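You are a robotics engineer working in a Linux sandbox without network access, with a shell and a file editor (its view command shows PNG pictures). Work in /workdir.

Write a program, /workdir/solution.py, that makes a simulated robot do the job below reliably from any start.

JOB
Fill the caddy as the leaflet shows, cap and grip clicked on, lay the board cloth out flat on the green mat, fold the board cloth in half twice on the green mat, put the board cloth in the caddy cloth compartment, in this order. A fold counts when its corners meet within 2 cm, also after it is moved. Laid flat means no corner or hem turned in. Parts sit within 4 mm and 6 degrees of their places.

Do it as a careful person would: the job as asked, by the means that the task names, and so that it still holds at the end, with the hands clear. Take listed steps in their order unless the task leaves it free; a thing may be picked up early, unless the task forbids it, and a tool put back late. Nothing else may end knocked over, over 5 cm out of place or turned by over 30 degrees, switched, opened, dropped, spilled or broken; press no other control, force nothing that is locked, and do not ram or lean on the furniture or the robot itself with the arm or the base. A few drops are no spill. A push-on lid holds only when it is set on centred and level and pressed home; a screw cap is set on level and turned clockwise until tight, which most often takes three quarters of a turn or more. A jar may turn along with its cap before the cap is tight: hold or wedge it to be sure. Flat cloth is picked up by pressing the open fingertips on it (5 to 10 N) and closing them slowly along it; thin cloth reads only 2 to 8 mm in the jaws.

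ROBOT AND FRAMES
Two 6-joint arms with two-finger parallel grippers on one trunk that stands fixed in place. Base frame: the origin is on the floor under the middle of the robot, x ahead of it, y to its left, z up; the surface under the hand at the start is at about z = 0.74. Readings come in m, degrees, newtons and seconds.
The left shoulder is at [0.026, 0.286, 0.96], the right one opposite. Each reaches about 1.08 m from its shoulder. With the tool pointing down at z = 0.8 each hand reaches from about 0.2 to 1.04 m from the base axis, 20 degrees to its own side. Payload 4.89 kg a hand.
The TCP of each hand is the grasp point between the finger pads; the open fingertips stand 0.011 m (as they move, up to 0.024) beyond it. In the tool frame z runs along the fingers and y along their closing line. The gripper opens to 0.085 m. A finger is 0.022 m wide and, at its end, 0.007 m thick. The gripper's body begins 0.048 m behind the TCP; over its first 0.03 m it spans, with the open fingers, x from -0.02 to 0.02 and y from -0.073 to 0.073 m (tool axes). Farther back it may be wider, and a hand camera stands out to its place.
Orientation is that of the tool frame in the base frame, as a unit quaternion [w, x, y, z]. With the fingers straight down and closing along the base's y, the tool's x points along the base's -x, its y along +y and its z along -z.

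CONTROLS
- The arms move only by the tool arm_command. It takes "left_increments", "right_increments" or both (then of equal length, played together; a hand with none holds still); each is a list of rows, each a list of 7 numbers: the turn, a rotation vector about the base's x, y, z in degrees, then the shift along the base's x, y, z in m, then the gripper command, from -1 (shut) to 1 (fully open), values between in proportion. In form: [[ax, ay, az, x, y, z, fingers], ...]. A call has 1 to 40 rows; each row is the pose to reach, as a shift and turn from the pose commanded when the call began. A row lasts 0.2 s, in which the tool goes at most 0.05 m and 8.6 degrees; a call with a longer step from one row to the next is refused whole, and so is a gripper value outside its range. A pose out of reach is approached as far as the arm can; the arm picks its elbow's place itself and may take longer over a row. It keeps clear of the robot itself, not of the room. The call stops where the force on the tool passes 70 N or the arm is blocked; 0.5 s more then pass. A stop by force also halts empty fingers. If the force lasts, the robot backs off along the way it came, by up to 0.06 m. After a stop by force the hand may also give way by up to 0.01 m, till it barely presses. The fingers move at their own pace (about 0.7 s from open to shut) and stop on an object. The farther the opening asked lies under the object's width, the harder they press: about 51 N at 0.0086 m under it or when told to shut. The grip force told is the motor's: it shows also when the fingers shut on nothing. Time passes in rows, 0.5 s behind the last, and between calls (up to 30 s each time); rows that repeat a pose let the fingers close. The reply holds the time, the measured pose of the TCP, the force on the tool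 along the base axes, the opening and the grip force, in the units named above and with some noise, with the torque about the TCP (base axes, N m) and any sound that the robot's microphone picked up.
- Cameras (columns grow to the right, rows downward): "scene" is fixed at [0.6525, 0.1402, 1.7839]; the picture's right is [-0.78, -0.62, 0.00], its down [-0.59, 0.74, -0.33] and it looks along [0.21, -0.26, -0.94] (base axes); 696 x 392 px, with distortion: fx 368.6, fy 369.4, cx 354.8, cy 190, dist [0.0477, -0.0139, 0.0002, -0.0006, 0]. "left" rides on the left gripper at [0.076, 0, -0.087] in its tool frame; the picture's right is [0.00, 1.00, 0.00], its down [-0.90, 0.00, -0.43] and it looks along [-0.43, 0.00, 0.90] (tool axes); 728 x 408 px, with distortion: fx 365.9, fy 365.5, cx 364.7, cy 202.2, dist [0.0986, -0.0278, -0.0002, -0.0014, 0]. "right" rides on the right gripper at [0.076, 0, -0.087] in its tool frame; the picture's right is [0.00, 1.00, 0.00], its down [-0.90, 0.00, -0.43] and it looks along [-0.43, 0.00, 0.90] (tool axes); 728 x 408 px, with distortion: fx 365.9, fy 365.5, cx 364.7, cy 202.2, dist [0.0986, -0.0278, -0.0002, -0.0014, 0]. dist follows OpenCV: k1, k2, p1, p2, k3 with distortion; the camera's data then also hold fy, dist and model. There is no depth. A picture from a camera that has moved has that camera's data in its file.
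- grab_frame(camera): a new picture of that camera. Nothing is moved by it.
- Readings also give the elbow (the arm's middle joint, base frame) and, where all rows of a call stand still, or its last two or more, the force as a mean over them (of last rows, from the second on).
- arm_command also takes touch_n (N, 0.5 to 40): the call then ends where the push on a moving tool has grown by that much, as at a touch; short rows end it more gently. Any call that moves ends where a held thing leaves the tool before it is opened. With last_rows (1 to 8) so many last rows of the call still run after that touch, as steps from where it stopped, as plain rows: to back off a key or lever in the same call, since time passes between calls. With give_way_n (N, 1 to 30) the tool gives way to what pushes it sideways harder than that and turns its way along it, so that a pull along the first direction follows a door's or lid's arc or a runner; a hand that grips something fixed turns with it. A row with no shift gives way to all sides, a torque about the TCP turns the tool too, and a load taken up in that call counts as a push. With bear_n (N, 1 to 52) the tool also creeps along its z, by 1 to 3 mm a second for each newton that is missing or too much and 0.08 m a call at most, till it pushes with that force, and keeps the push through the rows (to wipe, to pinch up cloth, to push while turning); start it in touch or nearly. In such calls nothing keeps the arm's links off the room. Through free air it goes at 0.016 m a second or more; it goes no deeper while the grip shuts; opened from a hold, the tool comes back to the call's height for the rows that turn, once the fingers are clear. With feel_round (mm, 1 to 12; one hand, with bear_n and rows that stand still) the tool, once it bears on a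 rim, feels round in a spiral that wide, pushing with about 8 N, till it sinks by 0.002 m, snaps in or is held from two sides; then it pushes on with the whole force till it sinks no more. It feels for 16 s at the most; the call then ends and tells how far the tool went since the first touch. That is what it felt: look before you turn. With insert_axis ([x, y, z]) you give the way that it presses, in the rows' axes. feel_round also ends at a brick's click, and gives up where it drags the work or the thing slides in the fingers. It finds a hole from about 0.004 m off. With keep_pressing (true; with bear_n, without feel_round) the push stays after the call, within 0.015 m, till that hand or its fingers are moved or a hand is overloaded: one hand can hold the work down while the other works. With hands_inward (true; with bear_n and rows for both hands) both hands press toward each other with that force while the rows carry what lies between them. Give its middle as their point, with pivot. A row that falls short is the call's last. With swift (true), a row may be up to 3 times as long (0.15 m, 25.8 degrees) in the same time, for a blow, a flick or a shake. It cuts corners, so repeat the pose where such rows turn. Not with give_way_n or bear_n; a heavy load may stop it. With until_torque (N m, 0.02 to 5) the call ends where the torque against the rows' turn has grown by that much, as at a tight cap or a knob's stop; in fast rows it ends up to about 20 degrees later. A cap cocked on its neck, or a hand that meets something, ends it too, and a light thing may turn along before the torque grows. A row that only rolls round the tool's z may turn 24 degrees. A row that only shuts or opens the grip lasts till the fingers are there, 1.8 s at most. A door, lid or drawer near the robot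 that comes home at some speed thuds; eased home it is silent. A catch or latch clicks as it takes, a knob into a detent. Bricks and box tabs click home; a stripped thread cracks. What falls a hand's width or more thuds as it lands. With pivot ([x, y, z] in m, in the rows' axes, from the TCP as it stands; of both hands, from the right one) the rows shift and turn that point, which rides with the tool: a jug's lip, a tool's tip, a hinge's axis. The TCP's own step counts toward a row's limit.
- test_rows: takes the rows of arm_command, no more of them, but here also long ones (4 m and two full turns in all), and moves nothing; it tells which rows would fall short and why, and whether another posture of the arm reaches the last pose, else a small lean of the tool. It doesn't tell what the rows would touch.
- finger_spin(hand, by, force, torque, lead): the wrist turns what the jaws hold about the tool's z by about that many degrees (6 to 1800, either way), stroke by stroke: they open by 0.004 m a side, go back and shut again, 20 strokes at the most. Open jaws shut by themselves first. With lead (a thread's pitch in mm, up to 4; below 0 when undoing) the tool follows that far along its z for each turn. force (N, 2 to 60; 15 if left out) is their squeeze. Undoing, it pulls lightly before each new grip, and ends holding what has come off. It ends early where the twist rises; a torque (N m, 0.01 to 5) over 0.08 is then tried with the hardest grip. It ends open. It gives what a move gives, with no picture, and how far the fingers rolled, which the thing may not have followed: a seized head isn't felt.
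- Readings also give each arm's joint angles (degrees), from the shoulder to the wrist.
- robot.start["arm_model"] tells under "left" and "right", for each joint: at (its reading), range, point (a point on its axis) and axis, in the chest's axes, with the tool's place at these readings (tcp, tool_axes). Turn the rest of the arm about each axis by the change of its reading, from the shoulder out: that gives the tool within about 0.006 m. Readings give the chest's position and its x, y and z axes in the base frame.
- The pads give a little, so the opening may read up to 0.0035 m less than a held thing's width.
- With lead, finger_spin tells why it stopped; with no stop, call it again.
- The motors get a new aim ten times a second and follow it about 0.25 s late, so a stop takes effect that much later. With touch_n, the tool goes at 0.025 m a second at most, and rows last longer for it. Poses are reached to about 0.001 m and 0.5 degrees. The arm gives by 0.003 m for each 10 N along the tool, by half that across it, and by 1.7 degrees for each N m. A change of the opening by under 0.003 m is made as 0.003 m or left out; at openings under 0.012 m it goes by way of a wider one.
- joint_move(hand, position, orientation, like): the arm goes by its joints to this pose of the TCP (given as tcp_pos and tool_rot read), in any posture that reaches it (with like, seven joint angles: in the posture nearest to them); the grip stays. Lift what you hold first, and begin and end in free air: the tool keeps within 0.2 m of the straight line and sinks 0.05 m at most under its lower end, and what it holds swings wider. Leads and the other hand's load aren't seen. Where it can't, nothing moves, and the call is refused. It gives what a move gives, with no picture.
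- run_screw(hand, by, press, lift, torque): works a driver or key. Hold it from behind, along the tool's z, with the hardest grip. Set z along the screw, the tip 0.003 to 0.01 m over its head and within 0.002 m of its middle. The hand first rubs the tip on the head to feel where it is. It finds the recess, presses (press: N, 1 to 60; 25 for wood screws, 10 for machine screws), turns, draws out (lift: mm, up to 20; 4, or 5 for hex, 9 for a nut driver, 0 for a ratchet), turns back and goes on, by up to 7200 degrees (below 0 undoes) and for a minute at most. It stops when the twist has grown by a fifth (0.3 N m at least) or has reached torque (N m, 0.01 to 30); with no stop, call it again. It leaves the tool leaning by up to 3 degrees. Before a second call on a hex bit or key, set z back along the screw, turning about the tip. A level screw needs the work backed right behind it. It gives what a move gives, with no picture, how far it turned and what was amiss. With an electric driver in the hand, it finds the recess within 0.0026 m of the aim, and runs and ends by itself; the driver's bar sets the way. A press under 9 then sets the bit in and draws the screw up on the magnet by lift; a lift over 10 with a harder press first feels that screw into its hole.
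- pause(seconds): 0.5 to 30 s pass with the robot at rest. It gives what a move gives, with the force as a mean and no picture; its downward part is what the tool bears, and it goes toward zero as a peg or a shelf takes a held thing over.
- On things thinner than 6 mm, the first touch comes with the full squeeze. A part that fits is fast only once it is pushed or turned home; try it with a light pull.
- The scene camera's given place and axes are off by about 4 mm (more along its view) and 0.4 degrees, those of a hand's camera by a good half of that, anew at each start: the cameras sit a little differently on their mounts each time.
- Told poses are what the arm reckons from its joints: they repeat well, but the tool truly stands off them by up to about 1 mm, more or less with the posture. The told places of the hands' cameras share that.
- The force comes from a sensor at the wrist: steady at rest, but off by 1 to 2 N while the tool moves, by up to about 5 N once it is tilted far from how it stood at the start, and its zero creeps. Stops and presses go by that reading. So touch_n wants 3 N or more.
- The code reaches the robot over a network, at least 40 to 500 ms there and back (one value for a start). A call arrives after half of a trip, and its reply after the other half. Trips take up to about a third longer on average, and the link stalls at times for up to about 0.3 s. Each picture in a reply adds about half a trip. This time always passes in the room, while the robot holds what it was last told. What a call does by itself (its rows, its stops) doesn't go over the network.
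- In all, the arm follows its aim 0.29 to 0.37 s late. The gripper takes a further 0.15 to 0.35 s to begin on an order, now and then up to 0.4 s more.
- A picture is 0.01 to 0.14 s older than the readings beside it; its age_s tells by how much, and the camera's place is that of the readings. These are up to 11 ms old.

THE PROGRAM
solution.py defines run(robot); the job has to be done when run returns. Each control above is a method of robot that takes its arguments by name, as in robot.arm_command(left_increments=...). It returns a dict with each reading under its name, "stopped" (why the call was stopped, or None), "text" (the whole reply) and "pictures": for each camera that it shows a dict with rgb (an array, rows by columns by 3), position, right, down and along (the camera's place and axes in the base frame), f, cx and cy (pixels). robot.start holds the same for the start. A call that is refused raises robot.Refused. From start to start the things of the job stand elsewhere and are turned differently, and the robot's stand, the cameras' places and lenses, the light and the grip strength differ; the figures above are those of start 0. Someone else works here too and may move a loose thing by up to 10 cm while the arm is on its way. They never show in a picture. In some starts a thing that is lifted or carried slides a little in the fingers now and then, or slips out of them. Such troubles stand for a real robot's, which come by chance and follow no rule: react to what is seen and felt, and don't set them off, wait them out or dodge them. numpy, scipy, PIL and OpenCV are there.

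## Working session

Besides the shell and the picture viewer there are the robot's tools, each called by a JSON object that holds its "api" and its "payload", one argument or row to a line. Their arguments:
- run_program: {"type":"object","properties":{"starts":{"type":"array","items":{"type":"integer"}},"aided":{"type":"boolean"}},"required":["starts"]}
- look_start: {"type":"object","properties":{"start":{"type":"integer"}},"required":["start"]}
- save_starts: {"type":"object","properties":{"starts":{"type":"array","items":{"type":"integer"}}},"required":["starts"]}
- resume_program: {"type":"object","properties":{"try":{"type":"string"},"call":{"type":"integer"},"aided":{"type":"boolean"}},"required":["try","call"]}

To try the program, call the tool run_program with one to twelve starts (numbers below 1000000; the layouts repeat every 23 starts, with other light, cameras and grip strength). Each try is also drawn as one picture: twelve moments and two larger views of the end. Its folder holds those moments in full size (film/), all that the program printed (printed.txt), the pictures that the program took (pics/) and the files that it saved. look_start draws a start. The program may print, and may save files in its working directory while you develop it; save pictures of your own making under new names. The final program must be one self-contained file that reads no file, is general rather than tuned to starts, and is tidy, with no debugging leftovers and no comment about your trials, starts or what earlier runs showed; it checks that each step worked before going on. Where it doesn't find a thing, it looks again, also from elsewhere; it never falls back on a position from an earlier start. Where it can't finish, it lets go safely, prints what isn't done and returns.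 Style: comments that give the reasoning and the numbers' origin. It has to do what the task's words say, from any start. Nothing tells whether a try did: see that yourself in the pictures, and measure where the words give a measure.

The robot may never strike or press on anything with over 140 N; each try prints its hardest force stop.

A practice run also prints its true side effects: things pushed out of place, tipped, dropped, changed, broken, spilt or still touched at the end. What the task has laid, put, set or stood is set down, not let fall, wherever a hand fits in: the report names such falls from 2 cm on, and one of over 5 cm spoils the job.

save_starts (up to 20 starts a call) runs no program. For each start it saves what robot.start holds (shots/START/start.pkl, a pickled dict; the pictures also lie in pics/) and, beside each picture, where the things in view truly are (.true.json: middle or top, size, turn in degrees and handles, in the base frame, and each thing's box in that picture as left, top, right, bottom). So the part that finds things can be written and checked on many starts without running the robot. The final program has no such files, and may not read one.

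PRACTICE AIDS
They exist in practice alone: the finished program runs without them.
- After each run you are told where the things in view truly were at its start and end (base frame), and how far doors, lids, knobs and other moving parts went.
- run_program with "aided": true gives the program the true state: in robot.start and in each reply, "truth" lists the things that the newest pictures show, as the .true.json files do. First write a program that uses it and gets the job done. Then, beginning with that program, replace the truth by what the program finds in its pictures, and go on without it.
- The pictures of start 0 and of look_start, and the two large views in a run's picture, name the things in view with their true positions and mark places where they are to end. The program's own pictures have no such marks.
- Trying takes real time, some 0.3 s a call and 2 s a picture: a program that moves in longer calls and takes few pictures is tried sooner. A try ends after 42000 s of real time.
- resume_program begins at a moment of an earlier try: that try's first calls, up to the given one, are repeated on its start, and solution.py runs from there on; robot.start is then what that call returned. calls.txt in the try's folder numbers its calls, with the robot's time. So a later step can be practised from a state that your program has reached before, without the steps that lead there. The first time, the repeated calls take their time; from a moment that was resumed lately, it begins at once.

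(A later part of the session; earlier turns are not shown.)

{"api": "run_program", "payload": {
  "starts": [166,167,168,169,170,171,172,173,174,177,178,187],
  "aided": true
}}

```text
start 166: the program ran to its end; ended at 1855 s after 772 calls; force stops 0; side effects: none; picture: runs/125_start166/film.png
truly, at the start (base frame, m): kit caddy middle [0.852, -0.216, 0.759], turned 103.0 degrees; kit pen middle [0.945, -0.528, 0.812], turned -90.0 degrees; kit pen middle [0.945, -0.436, 0.812], turned -90.0 degrees; kit pen middle [0.945, -0.574, 0.812], turned -90.0 degrees; kit pen middle [0.945, -0.482, 0.812], turned -90.0 degrees; cleaner bottle middle [0.652, -0.519, 0.798], turned 86.0 degrees; eraser pad middle [0.814, -0.468, 0.751], turned 1.0 degrees; spray cap middle [0.998, -0.539, 0.755], turned -129.0 degrees; eraser grip middle [0.866, -0.66, 0.751], turned -68.0 degrees; board cloth middle [0.836, 0.192, 0.763], its own corners [[0.731, 0.125, 0.745], [0.826, 0.184, 0.741], [0.894, 0.309, 0.743], [0.846, 0.125, 0.743]], 22% lying open; green mat top [0.835, 0.008, 0.742], turned -90.0 degrees; caddy cloth compartment top [0.903, -0.204, 0.746], turned 103.0 degrees
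truly, at the end (base frame, m): kit caddy middle [0.756, -0.3, 0.758], turned -90.0 degrees; kit pen middle [0.89, -0.219, 0.812], turned 87.0 degrees; kit pen middle [0.89, -0.255, 0.812], turned 59.0 degrees; kit pen middle [0.89, -0.291, 0.812], turned 27.0 degrees; kit pen middle [0.89, -0.327, 0.812], turned 28.0 degrees; cleaner bottle middle [0.859, -0.376, 0.803], turned -79.0 degrees; eraser pad middle [0.838, -0.268, 0.782], turned -91.0 degrees; spray cap middle [0.859, -0.376, 0.851], turned 59.0 degrees; eraser grip middle [0.838, -0.268, 0.797], turned 89.0 degrees; board cloth middle [0.812, 0.009, 0.743], its own corners [[0.96, 0.159, 0.743], [0.664, 0.155, 0.746], [0.664, -0.139, 0.743], [0.961, -0.139, 0.743]], 100% lying open; green mat top [0.835, 0.008, 0.742], turned -90.0 degrees; caddy cloth compartment top [0.704, -0.3, 0.744], turned -90.0 degrees
SLIPPED pad 61.9000 [ 0.8148 -0.4676  0.8685]
   found pad [ 0.8144 -0.4684  0.74  ] 1.0000
boxed in cap
DONE filling the caddy 314
Not done: spreading, folding and stowing the cloth, because time cap.

start 167: the program ran to its end; ended at 2140 s after 889 calls; force stops 0; side effects: none; picture: runs/125_start167/film.png
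truly, at the start (base frame, m): kit caddy middle [0.814, -0.053, 0.76], turned -120.0 degrees; kit pen middle [0.945, -0.428, 0.812], turned -90.0 degrees; kit pen middle [0.945, -0.336, 0.812], turned -90.0 degrees; kit pen middle [0.945, -0.474, 0.812], turned -90.0 degrees; kit pen middle [0.945, -0.382, 0.812], turned -90.0 degrees; cleaner bottle middle [1.032, -0.283, 0.798], turned 111.0 degrees; eraser pad middle [1.009, -0.597, 0.751], turned -135.0 degrees; spray cap middle [0.739, -0.352, 0.755], turned 40.0 degrees; eraser grip middle [0.786, -0.541, 0.751], turned -32.0 degrees; board cloth middle [0.824, 0.338, 0.76], its own corners [[0.771, 0.249, 0.744], [0.809, 0.329, 0.741], [0.829, 0.483, 0.741], [0.876, 0.272, 0.745]], 20% lying open; green mat top [0.835, 0.108, 0.742], turned -90.0 degrees; caddy cloth compartment top [0.769, -0.026, 0.746], turned -120.0 degrees
truly, at the end (base frame, m): kit caddy middle [0.755, -0.294, 0.758], turned -90.0 degrees; kit pen middle [0.889, -0.212, 0.812], turned -11.0 degrees; kit pen middle [0.889, -0.248, 0.812], turned 43.0 degrees; kit pen middle [0.889, -0.284, 0.812], turned -3.0 degrees; kit pen middle [0.889, -0.32, 0.812], turned -4.0 degrees; cleaner bottle middle [0.86, -0.368, 0.803], turned 145.0 degrees; eraser pad middle [0.838, -0.261, 0.782], turned -90.0 degrees; spray cap middle [0.86, -0.368, 0.851], turned 81.0 degrees; eraser grip middle [0.838, -0.261, 0.797], turned 90.0 degrees; board cloth middle [0.702, -0.292, 0.748], its own corners [[0.631, -0.221, 0.75], [0.639, -0.222, 0.745], [0.628, -0.226, 0.746], [0.625, -0.223, 0.75]], 27% lying open; green mat top [0.835, 0.108, 0.742], turned -90.0 degrees; caddy cloth compartment top [0.703, -0.294, 0.744], turned -90.0 degrees
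DONE filling the caddy 303
Not done: spreading, folding and stowing the cloth, because time cap.

start 168: the program ran to its end; ended at 1865 s after 709 calls; force stops 0; side effects: none; picture: runs/125_start168/film.png
truly, at the start (base frame, m): kit caddy middle [0.852, -0.168, 0.758], turned 89.0 degrees; kit pen middle [0.945, -0.428, 0.812], turned -90.0 degrees; kit pen middle [0.945, -0.336, 0.812], turned -90.0 degrees; kit pen middle [0.945, -0.474, 0.812], turned -90.0 degrees; kit pen middle [0.945, -0.382, 0.812], turned -90.0 degrees; cleaner bottle middle [0.76, -0.556, 0.798], turned 147.0 degrees; eraser pad middle [0.667, -0.383, 0.751], turned -44.0 degrees; spray cap middle [0.872, -0.501, 0.755], turned 79.0 degrees; eraser grip middle [0.817, -0.414, 0.751], turned -89.0 degrees; board cloth middle [0.788, 0.344, 0.759], its own corners [[0.676, 0.307, 0.741], [0.779, 0.323, 0.741], [0.885, 0.449, 0.741], [0.791, 0.267, 0.744]], 26% lying open; green mat top [0.835, 0.108, 0.742], turned -90.0 degrees; caddy cloth compartment top [0.904, -0.169, 0.744], turned 89.0 degrees
truly, at the end (base frame, m): kit caddy middle [0.755, -0.296, 0.758], turned -90.0 degrees; kit pen middle [0.889, -0.213, 0.812], turned 107.0 degrees; kit pen middle [0.889, -0.249, 0.812], turned 67.0 degrees; kit pen middle [0.889, -0.285, 0.812], turned 23.0 degrees; kit pen middle [0.889, -0.321, 0.812], turned 23.0 degrees; cleaner bottle middle [0.86, -0.369, 0.803], turned 8.0 degrees; eraser pad middle [0.836, -0.26, 0.782], turned 90.0 degrees; spray cap middle [0.86, -0.369, 0.851], turned -67.0 degrees; eraser grip middle [0.836, -0.26, 0.797], turned 90.0 degrees; board cloth middle [0.652, 0.12, 0.729], its own corners [[0.567, -0.038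, 0.669], [0.568, 0.25, 0.644], [0.773, 0.281, 0.743], [0.792, -0.008, 0.743]], 73% lying open; green mat top [0.835, 0.108, 0.742], turned -90.0 degrees; caddy cloth compartment top [0.703, -0.297, 0.744], turned -90.0 degrees
DONE filling the caddy 368
Not done: spreading, folding and stowing the cloth, because time cap.

start 169: the program ran to its end; ended at 1924 s after 769 calls; force stops 0; side effects: none; picture: runs/125_start169/film.png
truly, at the start (base frame, m): kit caddy middle [0.857, -0.108, 0.76], turned -107.0 degrees; kit pen middle [0.945, -0.478, 0.812], turned -90.0 degrees; kit pen middle [0.945, -0.386, 0.812], turned -90.0 degrees; kit pen middle [0.945, -0.524, 0.812], turned -90.0 degrees; kit pen middle [0.945, -0.432, 0.812], turned -90.0 degrees; cleaner bottle middle [1.132, -0.404, 0.798], turned -61.0 degrees; eraser pad middle [0.755, -0.52, 0.751], turned 29.0 degrees; spray cap middle [1.059, -0.447, 0.755], turned 28.0 degrees; eraser grip middle [0.825, -0.339, 0.751], turned -177.0 degrees; board cloth middle [0.848, 0.242, 0.762], its own corners [[0.76, 0.172, 0.743], [0.847, 0.232, 0.742], [0.898, 0.363, 0.741], [0.854, 0.18, 0.743]], 25% lying open; green mat top [0.835, 0.058, 0.742], turned -90.0 degrees; caddy cloth compartment top [0.807, -0.093, 0.746], turned -107.0 degrees
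truly, at the end (base frame, m): kit caddy middle [0.754, -0.299, 0.758], turned -90.0 degrees; kit pen middle [0.888, -0.217, 0.812], turned -28.0 degrees; kit pen middle [0.888, -0.253, 0.812], turned 35.0 degrees; kit pen middle [0.888, -0.289, 0.812], turned 9.0 degrees; kit pen middle [0.888, -0.325, 0.812], turned -2.0 degrees; cleaner bottle middle [0.86, -0.373, 0.803], turned -33.0 degrees; eraser pad middle [0.836, -0.264, 0.782], turned 90.0 degrees; spray cap middle [0.86, -0.373, 0.851], turned 60.0 degrees; eraser grip middle [0.836, -0.264, 0.797], turned -90.0 degrees; board cloth middle [0.65, -0.035, 0.747], its own corners [[0.728, 0.024, 0.744], [0.709, 0.038, 0.747], [0.732, 0.024, 0.753], [0.733, 0.024, 0.745]], 26% lying open; green mat top [0.835, 0.058, 0.742], turned -90.0 degrees; caddy cloth compartment top [0.702, -0.299, 0.744], turned -90.0 degrees
NOT IN PLACE bottle
   found bottle [ 0.8566 -0.2292  0.74  ] 1.0000
DONE filling the caddy 337
Not done: spreading, folding and stowing the cloth, because time cap.

start 170: the program ran to its end; ended at 1901 s after 833 calls; force stops 0; side effects: none; picture: runs/125_start170/film.png
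truly, at the start (base frame, m): kit caddy middle [0.881, -0.304, 0.758], turned -89.0 degrees; kit pen middle [0.945, -0.528, 0.812], turned -90.0 degrees; kit pen middle [0.945, -0.436, 0.812], turned -90.0 degrees; kit pen middle [0.945, -0.574, 0.812], turned -90.0 degrees; kit pen middle [0.945, -0.482, 0.812], turned -90.0 degrees; cleaner bottle middle [0.956, -0.623, 0.798], turned 35.0 degrees; eraser pad middle [0.653, -0.49, 0.751], turned -156.0 degrees; spray cap middle [1.027, -0.49, 0.755], turned 69.0 degrees; eraser grip middle [0.789, -0.506, 0.751], turned -138.0 degrees; board cloth middle [0.882, 0.263, 0.758], its own corners [[0.772, 0.229, 0.742], [0.879, 0.228, 0.741], [0.927, 0.386, 0.745], [0.921, 0.161, 0.743]], 30% lying open; green mat top [0.835, 0.008, 0.742], turned -90.0 degrees; caddy cloth compartment top [0.829, -0.305, 0.744], turned -89.0 degrees
truly, at the end (base frame, m): kit caddy middle [0.756, -0.3, 0.758], turned -90.0 degrees; kit pen middle [0.89, -0.219, 0.812], turned -71.0 degrees; kit pen middle [0.89, -0.256, 0.812], turned 37.0 degrees; kit pen middle [0.89, -0.292, 0.812], turned 10.0 degrees; kit pen middle [0.89, -0.327, 0.812], turned -1.0 degrees; cleaner bottle middle [0.86, -0.375, 0.803], turned -117.0 degrees; eraser pad middle [0.839, -0.268, 0.782], turned -90.0 degrees; spray cap middle [0.86, -0.375, 0.851], turned 69.0 degrees; eraser grip middle [0.839, -0.268, 0.797], turned -90.0 degrees; board cloth middle [0.753, 0.018, 0.746], its own corners [[0.617, 0.148, 0.784], [0.845, 0.033, 0.745], [0.912, -0.105, 0.75], [0.674, -0.117, 0.76]], 70% lying open; green mat top [0.835, 0.008, 0.742], turned -90.0 degrees; caddy cloth compartment top [0.704, -0.3, 0.744], turned -90.0 degrees
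DONE filling the caddy 321
Not done: spreading, folding and stowing the cloth, because time cap.

start 171: the program ran to its end; ended at 1870 s after 751 calls; force stops 0; side effects: none; picture: runs/125_start171/film.png
truly, at the start (base frame, m): kit caddy middle [0.822, -0.1, 0.76], turned -106.0 degrees; kit pen middle [0.945, -0.428, 0.812], turned -90.0 degrees; kit pen middle [0.945, -0.336, 0.812], turned -90.0 degrees; kit pen middle [0.945, -0.474, 0.812], turned -90.0 degrees; kit pen middle [0.945, -0.382, 0.812], turned -90.0 degrees; cleaner bottle middle [1.066, -0.397, 0.798], turned -2.0 degrees; eraser pad middle [0.779, -0.343, 0.751], turned 131.0 degrees; spray cap middle [0.922, -0.547, 0.755], turned 94.0 degrees; eraser grip middle [0.724, -0.5, 0.751], turned -1.0 degrees; board cloth middle [0.864, 0.332, 0.757], its own corners [[0.749, 0.325, 0.741], [0.843, 0.33, 0.741], [0.994, 0.404, 0.741], [0.862, 0.266, 0.743]], 27% lying open; green mat top [0.835, 0.108, 0.742], turned -90.0 degrees; caddy cloth compartment top [0.772, -0.085, 0.746], turned -106.0 degrees
truly, at the end (base frame, m): kit caddy middle [0.756, -0.292, 0.758], turned -90.0 degrees; kit pen middle [0.89, -0.209, 0.812], turned -28.0 degrees; kit pen middle [0.89, -0.245, 0.812], turned 34.0 degrees; kit pen middle [0.89, -0.281, 0.812], turned 3.0 degrees; kit pen middle [0.89, -0.317, 0.812], turned -4.0 degrees; cleaner bottle middle [0.861, -0.365, 0.803], turned 30.0 degrees; eraser pad middle [0.838, -0.256, 0.782], turned 90.0 degrees; spray cap middle [0.861, -0.365, 0.851], turned 132.0 degrees; eraser grip middle [0.838, -0.256, 0.797], turned 90.0 degrees; board cloth middle [0.76, 0.122, 0.754], its own corners [[0.693, 0.185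, 0.743], [0.695, 0.096, 0.744], [0.772, 0.241, 0.746], [0.845, 0.252, 0.749]], 41% lying open; green mat top [0.835, 0.108, 0.742], turned -90.0 degrees; caddy cloth compartment top [0.704, -0.292, 0.744], turned -90.0 degrees
SLIPPED bottle 147.2000 [ 1.0392 -0.4204  0.9404]
   found bottle [ 1.0622 -0.3978  0.74  ] 1.0000
NOT IN PLACE bottle
   found bottle [ 0.8589 -0.2413  0.7453] 1.0000
DONE filling the caddy 384
Not done: spreading, folding and stowing the cloth, because time cap.

start 172: the program ran to its end; ended at 2088 s after 891 calls; force stops 0; side effects: none; picture: runs/125_start172/film.png
truly, at the start (base frame, m): kit caddy middle [0.781, -0.127, 0.76], turned 167.0 degrees; kit pen middle [0.945, -0.428, 0.812], turned -90.0 degrees; kit pen middle [0.945, -0.336, 0.812], turned -90.0 degrees; kit pen middle [0.945, -0.474, 0.812], turned -90.0 degrees; kit pen middle [0.945, -0.382, 0.812], turned -90.0 degrees; cleaner bottle middle [0.87, -0.523, 0.798], turned -34.0 degrees; eraser pad middle [0.756, -0.466, 0.751], turned 89.0 degrees; spray cap middle [0.966, -0.162, 0.755], turned -58.0 degrees; eraser grip middle [1.066, -0.376, 0.751], turned -135.0 degrees; board cloth middle [0.834, 0.303, 0.76], its own corners [[0.743, 0.262, 0.743], [0.836, 0.3, 0.741], [0.885, 0.395, 0.749], [0.846, 0.228, 0.743]], 23% lying open; green mat top [0.835, 0.108, 0.742], turned -90.0 degrees; caddy cloth compartment top [0.793, -0.076, 0.746], turned 167.0 degrees
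truly, at the end (base frame, m): kit caddy middle [0.755, -0.295, 0.758], turned -90.0 degrees; kit pen middle [0.889, -0.212, 0.812], turned 31.0 degrees; kit pen middle [0.889, -0.248, 0.812], turned 38.0 degrees; kit pen middle [0.89, -0.284, 0.812], turned 20.0 degrees; kit pen middle [0.89, -0.32, 0.812], turned 21.0 degrees; cleaner bottle middle [0.86, -0.369, 0.803], turned 100.0 degrees; eraser pad middle [0.837, -0.26, 0.782], turned -90.0 degrees; spray cap middle [0.86, -0.369, 0.851], turned 44.0 degrees; eraser grip middle [0.837, -0.26, 0.797], turned -90.0 degrees; board cloth middle [0.709, -0.282, 0.748], its own corners [[0.656, -0.201, 0.757], [0.65, -0.205, 0.757], [0.649, -0.202, 0.749], [0.654, -0.204, 0.746]], 27% lying open; green mat top [0.835, 0.108, 0.742], turned -90.0 degrees; caddy cloth compartment top [0.703, -0.295, 0.744], turned -90.0 degrees
DONE filling the caddy 285
Not done: spreading, folding and stowing the cloth, because time cap.

start 173: the program ran to its end; ended at 1866 s after 813 calls; force stops 0; side effects: none; picture: runs/125_start173/film.png
truly, at the start (base frame, m): kit caddy middle [0.853, -0.157, 0.76], turned 156.0 degrees; kit pen middle [0.945, -0.478, 0.812], turned -90.0 degrees; kit pen middle [0.945, -0.386, 0.812], turned -90.0 degrees; kit pen middle [0.945, -0.524, 0.812], turned -90.0 degrees; kit pen middle [0.945, -0.432, 0.812], turned -90.0 degrees; cleaner bottle middle [1.102, -0.404, 0.798], turned 13.0 degrees; eraser pad middle [0.718, -0.5, 0.751], turned -18.0 degrees; spray cap middle [0.838, -0.606, 0.755], turned 59.0 degrees; eraser grip middle [0.686, -0.398, 0.751], turned -14.0 degrees; board cloth middle [0.832, 0.259, 0.759], its own corners [[0.74, 0.218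, 0.743], [0.835, 0.244, 0.741], [0.939, 0.362, 0.741], [0.846, 0.171, 0.755]], 21% lying open; green mat top [0.835, 0.058, 0.742], turned -90.0 degrees; caddy cloth compartment top [0.874, -0.11, 0.746], turned 156.0 degrees
truly, at the end (base frame, m): kit caddy middle [0.754, -0.302, 0.758], turned -91.0 degrees; kit pen middle [0.889, -0.221, 0.812], turned 35.0 degrees; kit pen middle [0.889, -0.257, 0.812], turned 39.0 degrees; kit pen middle [0.888, -0.293, 0.812], turned 30.0 degrees; kit pen middle [0.888, -0.33, 0.812], turned 17.0 degrees; cleaner bottle middle [0.857, -0.377, 0.803], turned 141.0 degrees; eraser pad middle [0.837, -0.269, 0.782], turned 89.0 degrees; spray cap middle [0.857, -0.377, 0.851], turned -159.0 degrees; eraser grip middle [0.837, -0.269, 0.797], turned 89.0 degrees; board cloth middle [0.714, 0.043, 0.755], its own corners [[0.668, 0.173, 0.743], [0.651, -0.07, 0.751], [0.646, -0.052, 0.742], [0.822, 0.054, 0.759]], 42% lying open; green mat top [0.835, 0.058, 0.742], turned -90.0 degrees; caddy cloth compartment top [0.702, -0.301, 0.744], turned -91.0 degrees
NOT IN PLACE bottle
   found bottle [ 0.7419 -0.2232  0.746 ] 1.0000
DONE filling the caddy 298
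Not done: spreading, folding and stowing the cloth, because time cap.

start 174: the program ran to its end; ended at 1956 s after 849 calls; force stops 0; side effects: none; picture: runs/125_start174/film.png
truly, at the start (base frame, m): kit caddy middle [0.765, -0.077, 0.76], turned -157.0 degrees; kit pen middle [0.945, -0.428, 0.812], turned -90.0 degrees; kit pen middle [0.945, -0.336, 0.812], turned -90.0 degrees; kit pen middle [0.945, -0.474, 0.812], turned -90.0 degrees; kit pen middle [0.945, -0.382, 0.812], turned -90.0 degrees; cleaner bottle middle [0.974, -0.558, 0.798], turned 176.0 degrees; eraser pad middle [0.7, -0.323, 0.751], turned -18.0 degrees; spray cap middle [0.797, -0.525, 0.755], turned -133.0 degrees; eraser grip middle [0.837, -0.413, 0.751], turned 146.0 degrees; board cloth middle [0.836, 0.305, 0.762], its own corners [[0.749, 0.251, 0.743], [0.848, 0.287, 0.741], [0.877, 0.395, 0.743], [0.868, 0.23, 0.743]], 19% lying open; green mat top [0.835, 0.108, 0.742], turned -90.0 degrees; caddy cloth compartment top [0.744, -0.029, 0.746], turned -157.0 degrees
truly, at the end (base frame, m): kit caddy middle [0.755, -0.292, 0.758], turned -90.0 degrees; kit pen middle [0.889, -0.21, 0.812], turned -6.0 degrees; kit pen middle [0.889, -0.246, 0.812], turned 40.0 degrees; kit pen middle [0.889, -0.282, 0.812], turned 1.0 degrees; kit pen middle [0.889, -0.318, 0.812], turned -8.0 degrees; cleaner bottle middle [0.859, -0.366, 0.803], turned -88.0 degrees; eraser pad middle [0.837, -0.257, 0.782], turned 90.0 degrees; spray cap middle [0.859, -0.366, 0.851], turned -37.0 degrees; eraser grip middle [0.837, -0.257, 0.797], turned -90.0 degrees; board cloth middle [0.757, 0.078, 0.747], its own corners [[0.816, 0.147, 0.743], [0.821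, 0.144, 0.763], [0.836, 0.147, 0.75], [0.825, 0.146, 0.743]], 26% lying open; green mat top [0.835, 0.108, 0.742], turned -90.0 degrees; caddy cloth compartment top [0.703, -0.292, 0.744], turned -90.0 degrees
  tap [ 0.     -0.0015] [-0.0009  0.0007  0.0037]
  tap [0.     0.0015] [ 0.001  -0.0008  0.0035]
  tap [-0.0015  0.    ] [0.0015 0.0009 0.0034]
  tap [0.0015 0.    ] [-0.0012 -0.0009  0.0073]
  tap [-0.0015 -0.0015] [0.0009 0.0014 0.0035]
  tap [-0.0015  0.0015] [ 0.0019 -0.0008  0.0035]
  tap [ 0.0015 -0.0015] [-0.0017  0.0006  0.0034]
  tap [0.0015 0.0015] [-0.0007 -0.0019  0.0032]
  tap [ 0.    -0.003] [-0.0004  0.0024  0.0031]
  tap [0.    0.003] [ 0.0009 -0.0026  0.0068]
  tap [-0.003  0.   ] [0.0034 0.001  0.0072]
  tap [0.003 0.   ] [-0.0034 -0.0017  0.0063]
  tap (0, 0) [0.0007 0.0002 0.0038]
DONE filling the caddy 300
Not done: spreading, folding and stowing the cloth, because time cap.

start 177: the program ran to its end; ended at 1885 s after 694 calls; force stops 0; side effects: none; picture: runs/125_start177/film.png
truly, at the start (base frame, m): kit caddy middle [0.861, -0.049, 0.76], turned -146.0 degrees; kit pen middle [0.945, -0.428, 0.812], turned -90.0 degrees; kit pen middle [0.945, -0.336, 0.812], turned -90.0 degrees; kit pen middle [0.945, -0.474, 0.812], turned -90.0 degrees; kit pen middle [0.945, -0.382, 0.812], turned -90.0 degrees; cleaner bottle middle [1.096, -0.428, 0.798], turned 85.0 degrees; eraser pad middle [0.708, -0.369, 0.751], turned -89.0 degrees; spray cap middle [1.03, -0.331, 0.755], turned 135.0 degrees; eraser grip middle [0.734, -0.497, 0.751], turned -98.0 degrees; board cloth middle [0.871, 0.356, 0.758], its own corners [[0.759, 0.333, 0.741], [0.866, 0.318, 0.742], [0.961, 0.454, 0.743], [0.857, 0.277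, 0.741]], 26% lying open; green mat top [0.835, 0.108, 0.742], turned -90.0 degrees; caddy cloth compartment top [0.832, -0.006, 0.747], turned -146.0 degrees
truly, at the end (base frame, m): kit caddy middle [0.754, -0.287, 0.758], turned -90.0 degrees; kit pen middle [0.887, -0.204, 0.812], turned 5.0 degrees; kit pen middle [0.888, -0.24, 0.812], turned 36.0 degrees; kit pen middle [0.888, -0.276, 0.812], turned 0.0 degrees; kit pen middle [0.888, -0.312, 0.812], turned -1.0 degrees; cleaner bottle middle [0.858, -0.36, 0.803], turned 156.0 degrees; eraser pad middle [0.835, -0.253, 0.782], turned -90.0 degrees; spray cap middle [0.858, -0.36, 0.851], turned -158.0 degrees; eraser grip middle [0.835, -0.253, 0.797], turned -90.0 degrees; board cloth middle [0.749, 0.189, 0.754], its own corners [[0.766, 0.272, 0.743], [0.66, 0.011, 0.752], [0.829, 0.172, 0.748], [0.874, 0.302, 0.75]], 43% lying open; green mat top [0.835, 0.108, 0.742], turned -90.0 degrees; caddy cloth compartment top [0.702, -0.287, 0.744], turned -90.0 degrees
NOT IN PLACE bottle
   found bottle [ 0.7967 -0.1957  0.7458] 1.0000
DONE filling the caddy 393
Not done: spreading, folding and stowing the cloth, because time cap.

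start 178: the program ran to its end; ended at 1862 s after 751 calls; force stops 0; side effects: none; picture: runs/125_start178/film.png
truly, at the start (base frame, m): kit caddy middle [0.802, -0.192, 0.759], turned -113.0 degrees; kit pen middle [0.945, -0.478, 0.812], turned -90.0 degrees; kit pen middle [0.945, -0.386, 0.812], turned -90.0 degrees; kit pen middle [0.945, -0.524, 0.812], turned -90.0 degrees; kit pen middle [0.945, -0.432, 0.812], turned -90.0 degrees; cleaner bottle middle [0.94, -0.602, 0.798], turned -160.0 degrees; eraser pad middle [0.636, -0.46, 0.751], turned 87.0 degrees; spray cap middle [0.831, -0.431, 0.755], turned -4.0 degrees; eraser grip middle [0.78, -0.587, 0.751], turned 138.0 degrees; board cloth middle [0.86, 0.245, 0.763], its own corners [[0.778, 0.173, 0.745], [0.845, 0.239, 0.741], [0.872, 0.368, 0.742], [0.866, 0.179, 0.743]], 19% lying open; green mat top [0.835, 0.058, 0.742], turned -90.0 degrees; caddy cloth compartment top [0.755, -0.171, 0.745], turned -113.0 degrees
truly, at the end (base frame, m): kit caddy middle [0.755, -0.299, 0.758], turned -90.0 degrees; kit pen middle [0.889, -0.218, 0.812], turned -25.0 degrees; kit pen middle [0.889, -0.254, 0.812], turned 35.0 degrees; kit pen middle [0.889, -0.29, 0.812], turned -3.0 degrees; kit pen middle [0.889, -0.325, 0.812], turned -5.0 degrees; cleaner bottle middle [0.86, -0.373, 0.803], turned -117.0 degrees; eraser pad middle [0.838, -0.264, 0.782], turned 90.0 degrees; spray cap middle [0.86, -0.373, 0.851], turned 27.0 degrees; eraser grip middle [0.838, -0.264, 0.797], turned -90.0 degrees; board cloth middle [0.655, 0.084, 0.73], its own corners [[0.794, -0.054, 0.753], [0.784, 0.227, 0.743], [0.573, 0.221, 0.652], [0.565, -0.06, 0.669]], 73% lying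 open; green mat top [0.835, 0.058, 0.742], turned -90.0 degrees; caddy cloth compartment top [0.703, -0.299, 0.744], turned -90.0 degrees
DONE filling the caddy 297
Not done: spreading, folding and stowing the cloth, because time cap.

start 187: the program ran to its end; ended at 1991 s after 767 calls; force stops 0; side effects: none; picture: runs/125_start187/film.png
truly, at the start (base frame, m): kit caddy middle [0.765, -0.004, 0.76], turned -161.0 degrees; kit pen middle [0.945, -0.328, 0.812], turned -90.0 degrees; kit pen middle [0.945, -0.236, 0.812], turned -90.0 degrees; kit pen middle [0.945, -0.374, 0.812], turned -90.0 degrees; kit pen middle [0.945, -0.282, 0.812], turned -90.0 degrees; cleaner bottle middle [0.837, -0.258, 0.798], turned -160.0 degrees; eraser pad middle [0.697, -0.271, 0.751], turned -45.0 degrees; spray cap middle [1.033, -0.386, 0.755], turned -31.0 degrees; eraser grip middle [0.875, -0.49, 0.751], turned -152.0 degrees; board cloth middle [0.877, 0.426, 0.759], its own corners [[0.771, 0.399, 0.741], [0.873, 0.407, 0.741], [0.978, 0.521, 0.741], [0.863, 0.364, 0.743]], 26% lying open; green mat top [0.835, 0.208, 0.742], turned -90.0 degrees; caddy cloth compartment top [0.748, 0.046, 0.746], turned -161.0 degrees
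truly, at the end (base frame, m): kit caddy middle [0.755, -0.191, 0.758], turned -90.0 degrees; kit pen middle [0.889, -0.109, 0.812], turned -3.0 degrees; kit pen middle [0.889, -0.145, 0.812], turned 28.0 degrees; kit pen middle [0.889, -0.181, 0.812], turned -4.0 degrees; kit pen middle [0.889, -0.217, 0.812], turned -20.0 degrees; cleaner bottle middle [0.858, -0.265, 0.803], turned -80.0 degrees; eraser pad middle [0.836, -0.156, 0.782], turned 90.0 degrees; spray cap middle [0.858, -0.265, 0.851], turned 59.0 degrees; eraser grip middle [0.836, -0.156, 0.797], turned -90.0 degrees; board cloth middle [0.651, 0.078, 0.746], its own corners [[0.737, 0.137, 0.743], [0.731, 0.138, 0.743], [0.705, 0.151, 0.743], [0.729, 0.14, 0.752]], 27% lying open; green mat top [0.835, 0.208, 0.742], turned -90.0 degrees; caddy cloth compartment top [0.703, -0.191, 0.744], turned -90.0 degrees
DONE filling the caddy 275
Not done: spreading, folding and stowing the cloth, because time cap.
```

```bash
cd /workdir && cat dev/seq.py && python3 dev/seq.py 125
```

```text
import sys,glob,re
for d in sorted(glob.glob('/workdir/runs/%s_start*'%sys.argv[1])):
    s=''
    for l in open(d+'/log.txt'):
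        m=re.match(r'TRUE look (\d+) .* open ([\d.]+)',l)
        if m: s+='%d '%round(100*float(m[2]))
        for k,v in (('HANG','H'),('DRAW','D'),('SHAKE','S'),('OPEN OUT','O'),('spoilt','!'),('FLAT','\n   FLAT'),('IRON','I')):
            if l.startswith(k): s+=v+(l.split()[1]+' ' if k=='FLAT' else 'e' if k=='HANG' and float(l.split()[1])>0.29 else '')
    print(d[-7:],s)
tart166 22 O61 H71 H79 79 D100 
   FLAT549 51 26 27 27 28 28 28 !28 S26 S35 S26 S33 S54 H49 49 H73 H77 77 D99 
   FLAT1282 50 50 H78 78 D100 
   FLAT1410 51 51 H78 78 D100 
   FLAT1536 51 51 H79 79 D100 
   FLAT1662 52 52 H63 H81 81 D100 
tart167 20 O62 H78 H77 77 D99 
   FLAT525 50 26 26 S33 S32 S35 S32 S33 He39 39 He39 39 He36 He34 He29 29 He26 26 He32 He34 He34 34 He30 30 S33 He46 46 H71 H76 76 D100 
   FLAT1666 52 52 H77 77 D100 
   FLAT1797 51 27 26 26 26 26 27 27 
tart168 26 O67 H76 76 H!78 78 H72 72 D100 
   FLAT683 51 27 27 S37 H46 H72 H78 78 D100 I100 
   FLAT1164 51 26 25 25 26 26 S24 S24 S36 He45 H57 H59 H77 H73 73 
tart169 25 !30 S40 He49 49 H63 H77 77 D100 
   FLAT660 52 27 27 27 28 28 !27 S22 S31 S28 S35 S33 S36 S39 H40 H51 H42 H44 H51 H77 77 D99 I99 
   FLAT1655 50 27 26 26 26 26 26 26 
tart170 30 O71 H74 74 H79 79 D100 
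   FLAT524 52 52 H84 84 D98 I99 
   FLAT679 49 49 H78 78 D99 
   FLAT802 51 29 29 S34 S37 H63 H77 77 D99 I99 
   FLAT1161 52 35 35 35 S35 S39 He41 He39 39 He45 45 45 H49 He46 46 46 He41 41 H37 S28 He49 49 H70 
tart171 27 O66 H79 H77 77 D100 
   FLAT608 52 37 37 37 S58 H66 H76 76 D100 
   FLAT939 51 22 S41 H68 68 H77 77 H77 77 D100 
   FLAT1305 51 51 H82 82 D100 
   FLAT1437 52 27 27 27 27 26 27 27 S23 S41 
tart172 23 O63 H79 H77 77 H78 78 D100 
   FLAT567 53 27 26 26 26 26 27 27 S28 S38 H52 H49 H77 77 D99 I99 
   FLAT1171 51 27 26 27 27 26 26 27 27 27 S42 H75 75 H75 75 D100 I99 
   FLAT1737 51 28 27 27 26 26 26 27 27 
tart173 21 O66 H69 69 H77 77 D98 
   FLAT530 52 26 26 26 26 28 28 !28 S29 S31 S29 S41 H34 He44 44 H41 H54 H73 73 H77 77 D100 I100 
   FLAT1384 52 26 26 27 27 26 26 26 S20 S21 S37 H42 
tart174 19 O44 H50 H47 H76 D100 
   FLAT564 51 27 26 26 27 27 S!18 18 S19 S34 S43 H41 H42 H48 H56 H61 H70 H69 H64 H73 H66 S40 H!42 H40 H50 H61 H76 76 D100 I100 
   FLAT1781 50 27 26 26 
tart177 26 O62 H81 H!82 H77 77 D100 
   FLAT681 51 27 26 26 27 27 27 S20 S29 S39 H60 H74 74 H79 79 H77 77 D98 I98 
   FLAT1425 51 27 26 26 25 26 26 S18 S21 S43 
tart178 19 O36 S37 H46 H68 H74 74 H79 79 D100 
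   FLAT668 51 27 27 28 28 S29 S30 S44 He47 47 H66 H77 77 D100 
   FLAT1212 51 26 25 25 27 27 S26 S33 S28 He47 H47 H43 43 H73 73 
tart187 26 O61 H69 H76 76 D100 
   FLAT501 52 28 27 28 27 27 28 28 28 28 S48 H!19 S36 S35 S34 S24 S39 H!18 18 S19 S28 He40 H51 H46 S33 S41 H67 H76 76 D100 I100 
   FLAT1722 51 27 26 26 27 27 27 27 
```

```bash
cd /workdir && for d in runs/125_start*; do echo "== ${d: -3}"; grep -hE "^(FOLD1|FOLD2|edge|STOWED|ACCEPTED|SPOILT|PROPPED|LOST|PICK|  slid|  scooped)" $d/log.txt | sed -E 's/ +/ /g; s/^FOLD1 \[/\nF1 [/; s/PICK gap/g/; s/^ slid.*/slid/; s/^ scooped \[([0-9.]+)\].*/sc\1/; s/^(FOLD2|edge|STOWED) [0-9]+ est/\1/; s/0\.0+//g' | tr '\n' '|' | sed 's/||/\n/g'; echo; done
```

```text
== 166
|F1 [4 7]|FOLD2 14 [-5 1 1] [154 152] true 10|g 460|sc73|edge 7 [-6 2 1] [149 150] true 8|STOWED 23 [-7 6 7] [157 157] true 17|ACCEPTED
F1 [6 1 ]|SPOILT
F1 [9 15]|SPOILT
F1 [6 9]|SPOILT
F1 [11 13]|SPOILT|
== 167
|F1 [6 1 ]|FOLD2 25 [-5 -9 6] [155 159] true 14|SPOILT
F1 [8 8]|SPOILT
F1 [8 8]|FOLD2 15 [-10 -5 1] [157 151] true 11|g 460|sc8|edge 13 [-12 -4 3] [151 148] true 13|edge 12 [-1 -4 7] [152 146] true 13|slid|PROPPED [55, 36]|STOWED 12 [-7 1 3] [154 150] true 15|ACCEPTED|
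== 168
|F1 [5 6]|FOLD2 26 [-4 -7 3] [156 158] true 15|SPOILT
F1 [2 4]|FOLD2 12 [-6 2 2] [153 151] true 9|g 460|sc29|edge 7 [0 1 1] [148 147] true 7|STOWED 19 [ 0 -5 1] [154 153] true 14|ACCEPTED|
== 169
|F1 [6 7]|FOLD2 22 [1 1 0] [155 153] true 13|g 360|sc32|edge 16 [ -6 -10 3] [151 156] true 14|STOWED 19 [-9 2 4] [157 155] true 16|ACCEPTED
F1 [5 1 ]|FOLD2 18 [-6 1 15] [153 150] true 20|g 460|sc68|edge 21 [-9 3 17] [150 149] true 16|edge 17 [-11 -13 6] [154 156] true 22|edge 28 [-22 2 2] [151 157] true 28|SPOILT|
== 170
|F1 [1 29]|SPOILT
F1 [7 11]|SPOILT
F1 [3 4]|FOLD2 gross|SPOILT
F1 [4 5]|FOLD2 gross|SPOILT|
== 171
|F1 [4 5]|FOLD2 gross|SPOILT
F1 [2 2]|LOST [36, 8] None|SPOILT
F1 [1 29]|SPOILT
F1 [5 7]|FOLD2 15 [-8 1 2] [156 152] true 14|FOLD2 15 [-6 -9 6] [154 153] true 17|g 360|sc47|edge 16 [ -9 -13 3] [154 155] true 16|edge 18 [ 0 -8 2] [152 154] true 21|STOWED 26 [1 2 4] [152 160] true 13|SPOILT|
== 172
|F1 [2 5]|FOLD2 10 [-6 1 0] [153 150] true 8|g 460|sc2|edge 12 [-11 -10 2] [151 151] true 10|edge 15 [1 0 5] [153 148] true 14|slid|STOWED 19 [1 1 2] [154 151] true 13|ACCEPTED
F1 [2 6]|FOLD2 11 [-9 -8 3] [154 150] true 15|g 360|sc24|slid|edge 15 [ -8 -14 5] [152 154] true 16|edge 11 [-10 3 2] [154 147] true 16|edge 14 [-8 2 5] [156 149] true 31|slid|STOWED 30 [-10 4 5] [161 159] true 18|SPOILT
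F1 [4 5]|FOLD2 15 [-8 -6 6] [156 152] true 15|g 360|sc8|edge 13 [-10 -7 6] [149 147] true 15|edge 10 [-7 -5 6] [150 146] true 18|edge 11 [0 1 1] [151 149] true 24|slid|STOWED 15 [-8 2 7] [154 153] true 12|ACCEPTED|
== 173
|F1 [7 8]|FOLD2 10 [-7 3 5] [153 150] true 12|g 360|sc68|edge 10 [-8 2 3] [150 149] true 11|edge 15 [-4 -5 10] [151 147] true 15|STOWED 19 [-7 5 6] [157 153] true 14|ACCEPTED
F1 [3 11]|FOLD2 16 [-5 -5 4] [154 153] true 13|g 460|sc28|slid|edge 26 [ -7 -17 5] [149 161] true 22|edge 12 [-4 -4 3] [153 150] true 15|STOWED 12 [-7 -9 6] [152 151] true 17|ACCEPTED|
== 174
|F1 [5 8]|FOLD2 13 [-7 -8 4] [155 150] true 11|g 460|sc76|edge 10 [-6 -8 5] [150 147] true 11|STOWED 21 [1 1 1] [155 153] true 13|ACCEPTED|LOST [] stopped in row 29 (right hand): the held thing left the tool; the commanded pose is now the measured one
F1 [6 11]|FOLD2 25 [-24 3 6] [159 152] true 24|FOLD2 27 [2 2 4] [159 149] true 21|SPOILT|
== 177
|F1 [2 3]|FOLD2 16 [-8 1 1] [157 152] true 8|g 360|sc47|edge 10 [-9 0 1] [150 146] true 9|edge 19 [ 0 -4 15] [151 149] true 13|STOWED 18 [1 1 2] [153 154] true 11|ACCEPTED
F1 [4 5]|FOLD2 10 [-8 -6 3] [153 150] true 13|g 460|sc32|edge 19 [-14 -14 4] [151 153] true 20|edge 13 [-1 -8 3] [150 153] true 13|STOWED 19 [ 0 -10 4] [152 155] true 13|ACCEPTED|
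== 178
|F1 [7 8]|FOLD2 28 [-27 -3 1] [159 145] true 27|FOLD2 20 [-18 -8 6] [162 147] true 27|FOLD2 26 [-18 -12 2] [167 150] true 41|SPOILT
F1 [4 6]|FOLD2 12 [-6 4 4] [154 149] true 12|g 360|sc32|edge 8 [-5 -6 5] [151 145] true 13|STOWED 19 [1 0 1] [153 154] true 12|ACCEPTED|
== 187
|F1 [4 7]|FOLD2 20 [-19 6 4] [157 153] true 19|FOLD2 19 [-16 7 2] [163 149] true 21|FOLD2 23 [-13 -7 2] [162 155] true 32|g 360|sc36|edge 22 [-21 -8 3] [157 152] true 25|edge 22 [-17 -9 1] [162 156] true 37|edge 48 [-43 2 1] [163 161] true 48|SPOILT|LOST [, 2] stopped in row 12 (left hand): the held thing left the tool; the commanded pose is now the measured one|LOST [2] None|LOST [4, 28] None|LOST [24] None
F1 [3 6]|FOLD2 18 [-11 3 4] [159 153] true 13|g 360|sc6|edge 15 [-13 4 4] [153 147] true 15|edge 11 [-10 -5 3] [156 145] true 20|edge 25 [-10 -10 2] [157 150] true 35|SPOILT|
```

```bash
cd /workdir && cat dev/cyc.py dev/st.py dev/cy2.py
```

```text
import sys,glob,re,ast,numpy as np
np.set_printoptions(linewidth=200,suppress=True)
def cycles(*runs):
    out=[]
    for run in runs:
      for d in sorted(glob.glob('/workdir/runs/%s_start*'%run)):
        try: L=open(d+'/log.txt').read().split('\n')
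        except FileNotFoundError: continue
        last=None; c=None; pic=None
        for l in L:
            if l.startswith('  pic'): pic=l.split()[1]
            m=re.match(r'TRUE (\w+) (\d+) (\[\[.*\]\]) open',l)
            if m:
                C=np.array(ast.literal_eval(m[3])); tag=m[1]
                if tag=='look': last=C
                elif c is not None and not c.get('end'):
                    c[tag]=C[c['order']]*1000; c.setdefault('all',[]).append((tag,c[tag])); c['t1']=int(m[2]); c['pic_'+tag]=pic
            if l.startswith('FLAT') and last is not None:
                q=last-last.mean(0); f=lambda sx,sy:int(np.argmax(q[:,0]*sx+q[:,1]*sy))
                o=[f(1,1),f(-1,1),f(-1,-1),f(1,-1)]
                c=dict(id=d.split('/')[-1].replace('_start','_'),dir=d,t=int(l.split()[1]),order=o,flat=last[o]*1000,strips=[],P={},notes=[]); out.append(c)
            if c is None or c.get('end'): continue
            if l.startswith('  strip'): c['strips'].append(round(1000*float(l.split()[-1])))
            if l.startswith('PICK'): c['P'][l.split()[1]]=l.split()[2].rstrip('0') if '.' in l else l.split()[2]
            if l.startswith(('  scooped','  faces')): c['g_'+l.split()[0]]=[round(1000*float(x),1) for x in re.findall(r'[\d.]+',l.split(']')[0])]
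            if l.startswith(('  ridge','  regrip')): c.setdefault('g_ridge',[]).append(round(1000*float(l.split()[1]),1))
            if l.startswith('LOST'): c['notes'].append('LOST')
            m=re.match(r'(FOLD2|STOWED|edge) \d+ est (\d+) \[(.*?)\] \[(.*?)\]',l)
            if m: c['est_'+m[1]]=(int(m[2]),list(map(int,m[3].split())),list(map(int,m[4].split()))); c.setdefault('ests',{})[len(c['all'])-1]=c['est_'+m[1]]
            if l.startswith(('SPOILT','ACCEPTED')): c['end']=l.split()[0]
    return out
def mx(D): return max(np.linalg.norm(a-b) for a in D for b in D)
def rel(D): return ' '.join('%4d%4d%4d |'%tuple(q) for q in (D-D.mean(0)).round())
if __name__=='__main__':
    for c in cycles(*sys.argv[1:]):
        f=c.get('fold1'); 
        print(c['id'],c['t'],'f1',None if f is None else round(max(np.linalg.norm(f[0]-f[1]),np.linalg.norm(f[2]-f[3]))),c['strips'],
          *['%s %d%s'%(k[0]+k[-1],round(mx(c[k])),'(%d)'%c['est_'+k][0] if 'est_'+k in c else '') for k in ('FOLD2','scooped','edge','STOWED') if k in c],*c['notes'],c.get('end','')[:3])
import sys; sys.path.insert(0,'/workdir/dev')
from cyc import *
def sh(D,ax,sg):
    m=D[1:3].mean(0); return '%3d %3d (y %3d %3d)'%(*(round(sg*(D[k,ax]-m[ax])) for k in (0,3)),*(round(D[k,1]-m[1]) for k in (0,3)))
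for c in cycles(*sys.argv[1:]):
    if 'FOLD2' not in c or 'edge' not in c: continue
    print(c['id'][4:],*c['P'].values(),'F2',sh(c['FOLD2'],0,1)[:7],c.get('g_scooped'),'E',sh(c['edge'],0,1),c.get('g_faces'),'O',sh(c['over'],2,-1)[:7] if 'over' in c else '','S',(sh(c['STOWED'],0,-1),round(mx(c['STOWED'])),c.get('est_STOWED')) if 'STOWED' in c else '')
import sys; sys.path.insert(0,'/workdir/dev')
from cyc import *
for c in cycles(*sys.argv[1:]):
    f=c.get('fold1'); P=c['P']
    print(c['id'][4:],c['t'],'f1',None if f is None else round(max(np.linalg.norm(f[0]-f[1]),np.linalg.norm(f[2]-f[3]))),c['strips'],c.get('g_ridge'),*P.values(),*c['notes'],c.get('end','')[:3])
    for i,(k,D) in enumerate(c.get('all',[])):
        if k in ('FOLD2','edge','STOWED'):
            print('  %-6s'%k,rel(D).replace(' |','|'),round(mx(D)),*c.get('ests',{}).get(i,''),*((c.get('g_scooped'),c.get('g_faces')) if k=='edge' else ''))
```

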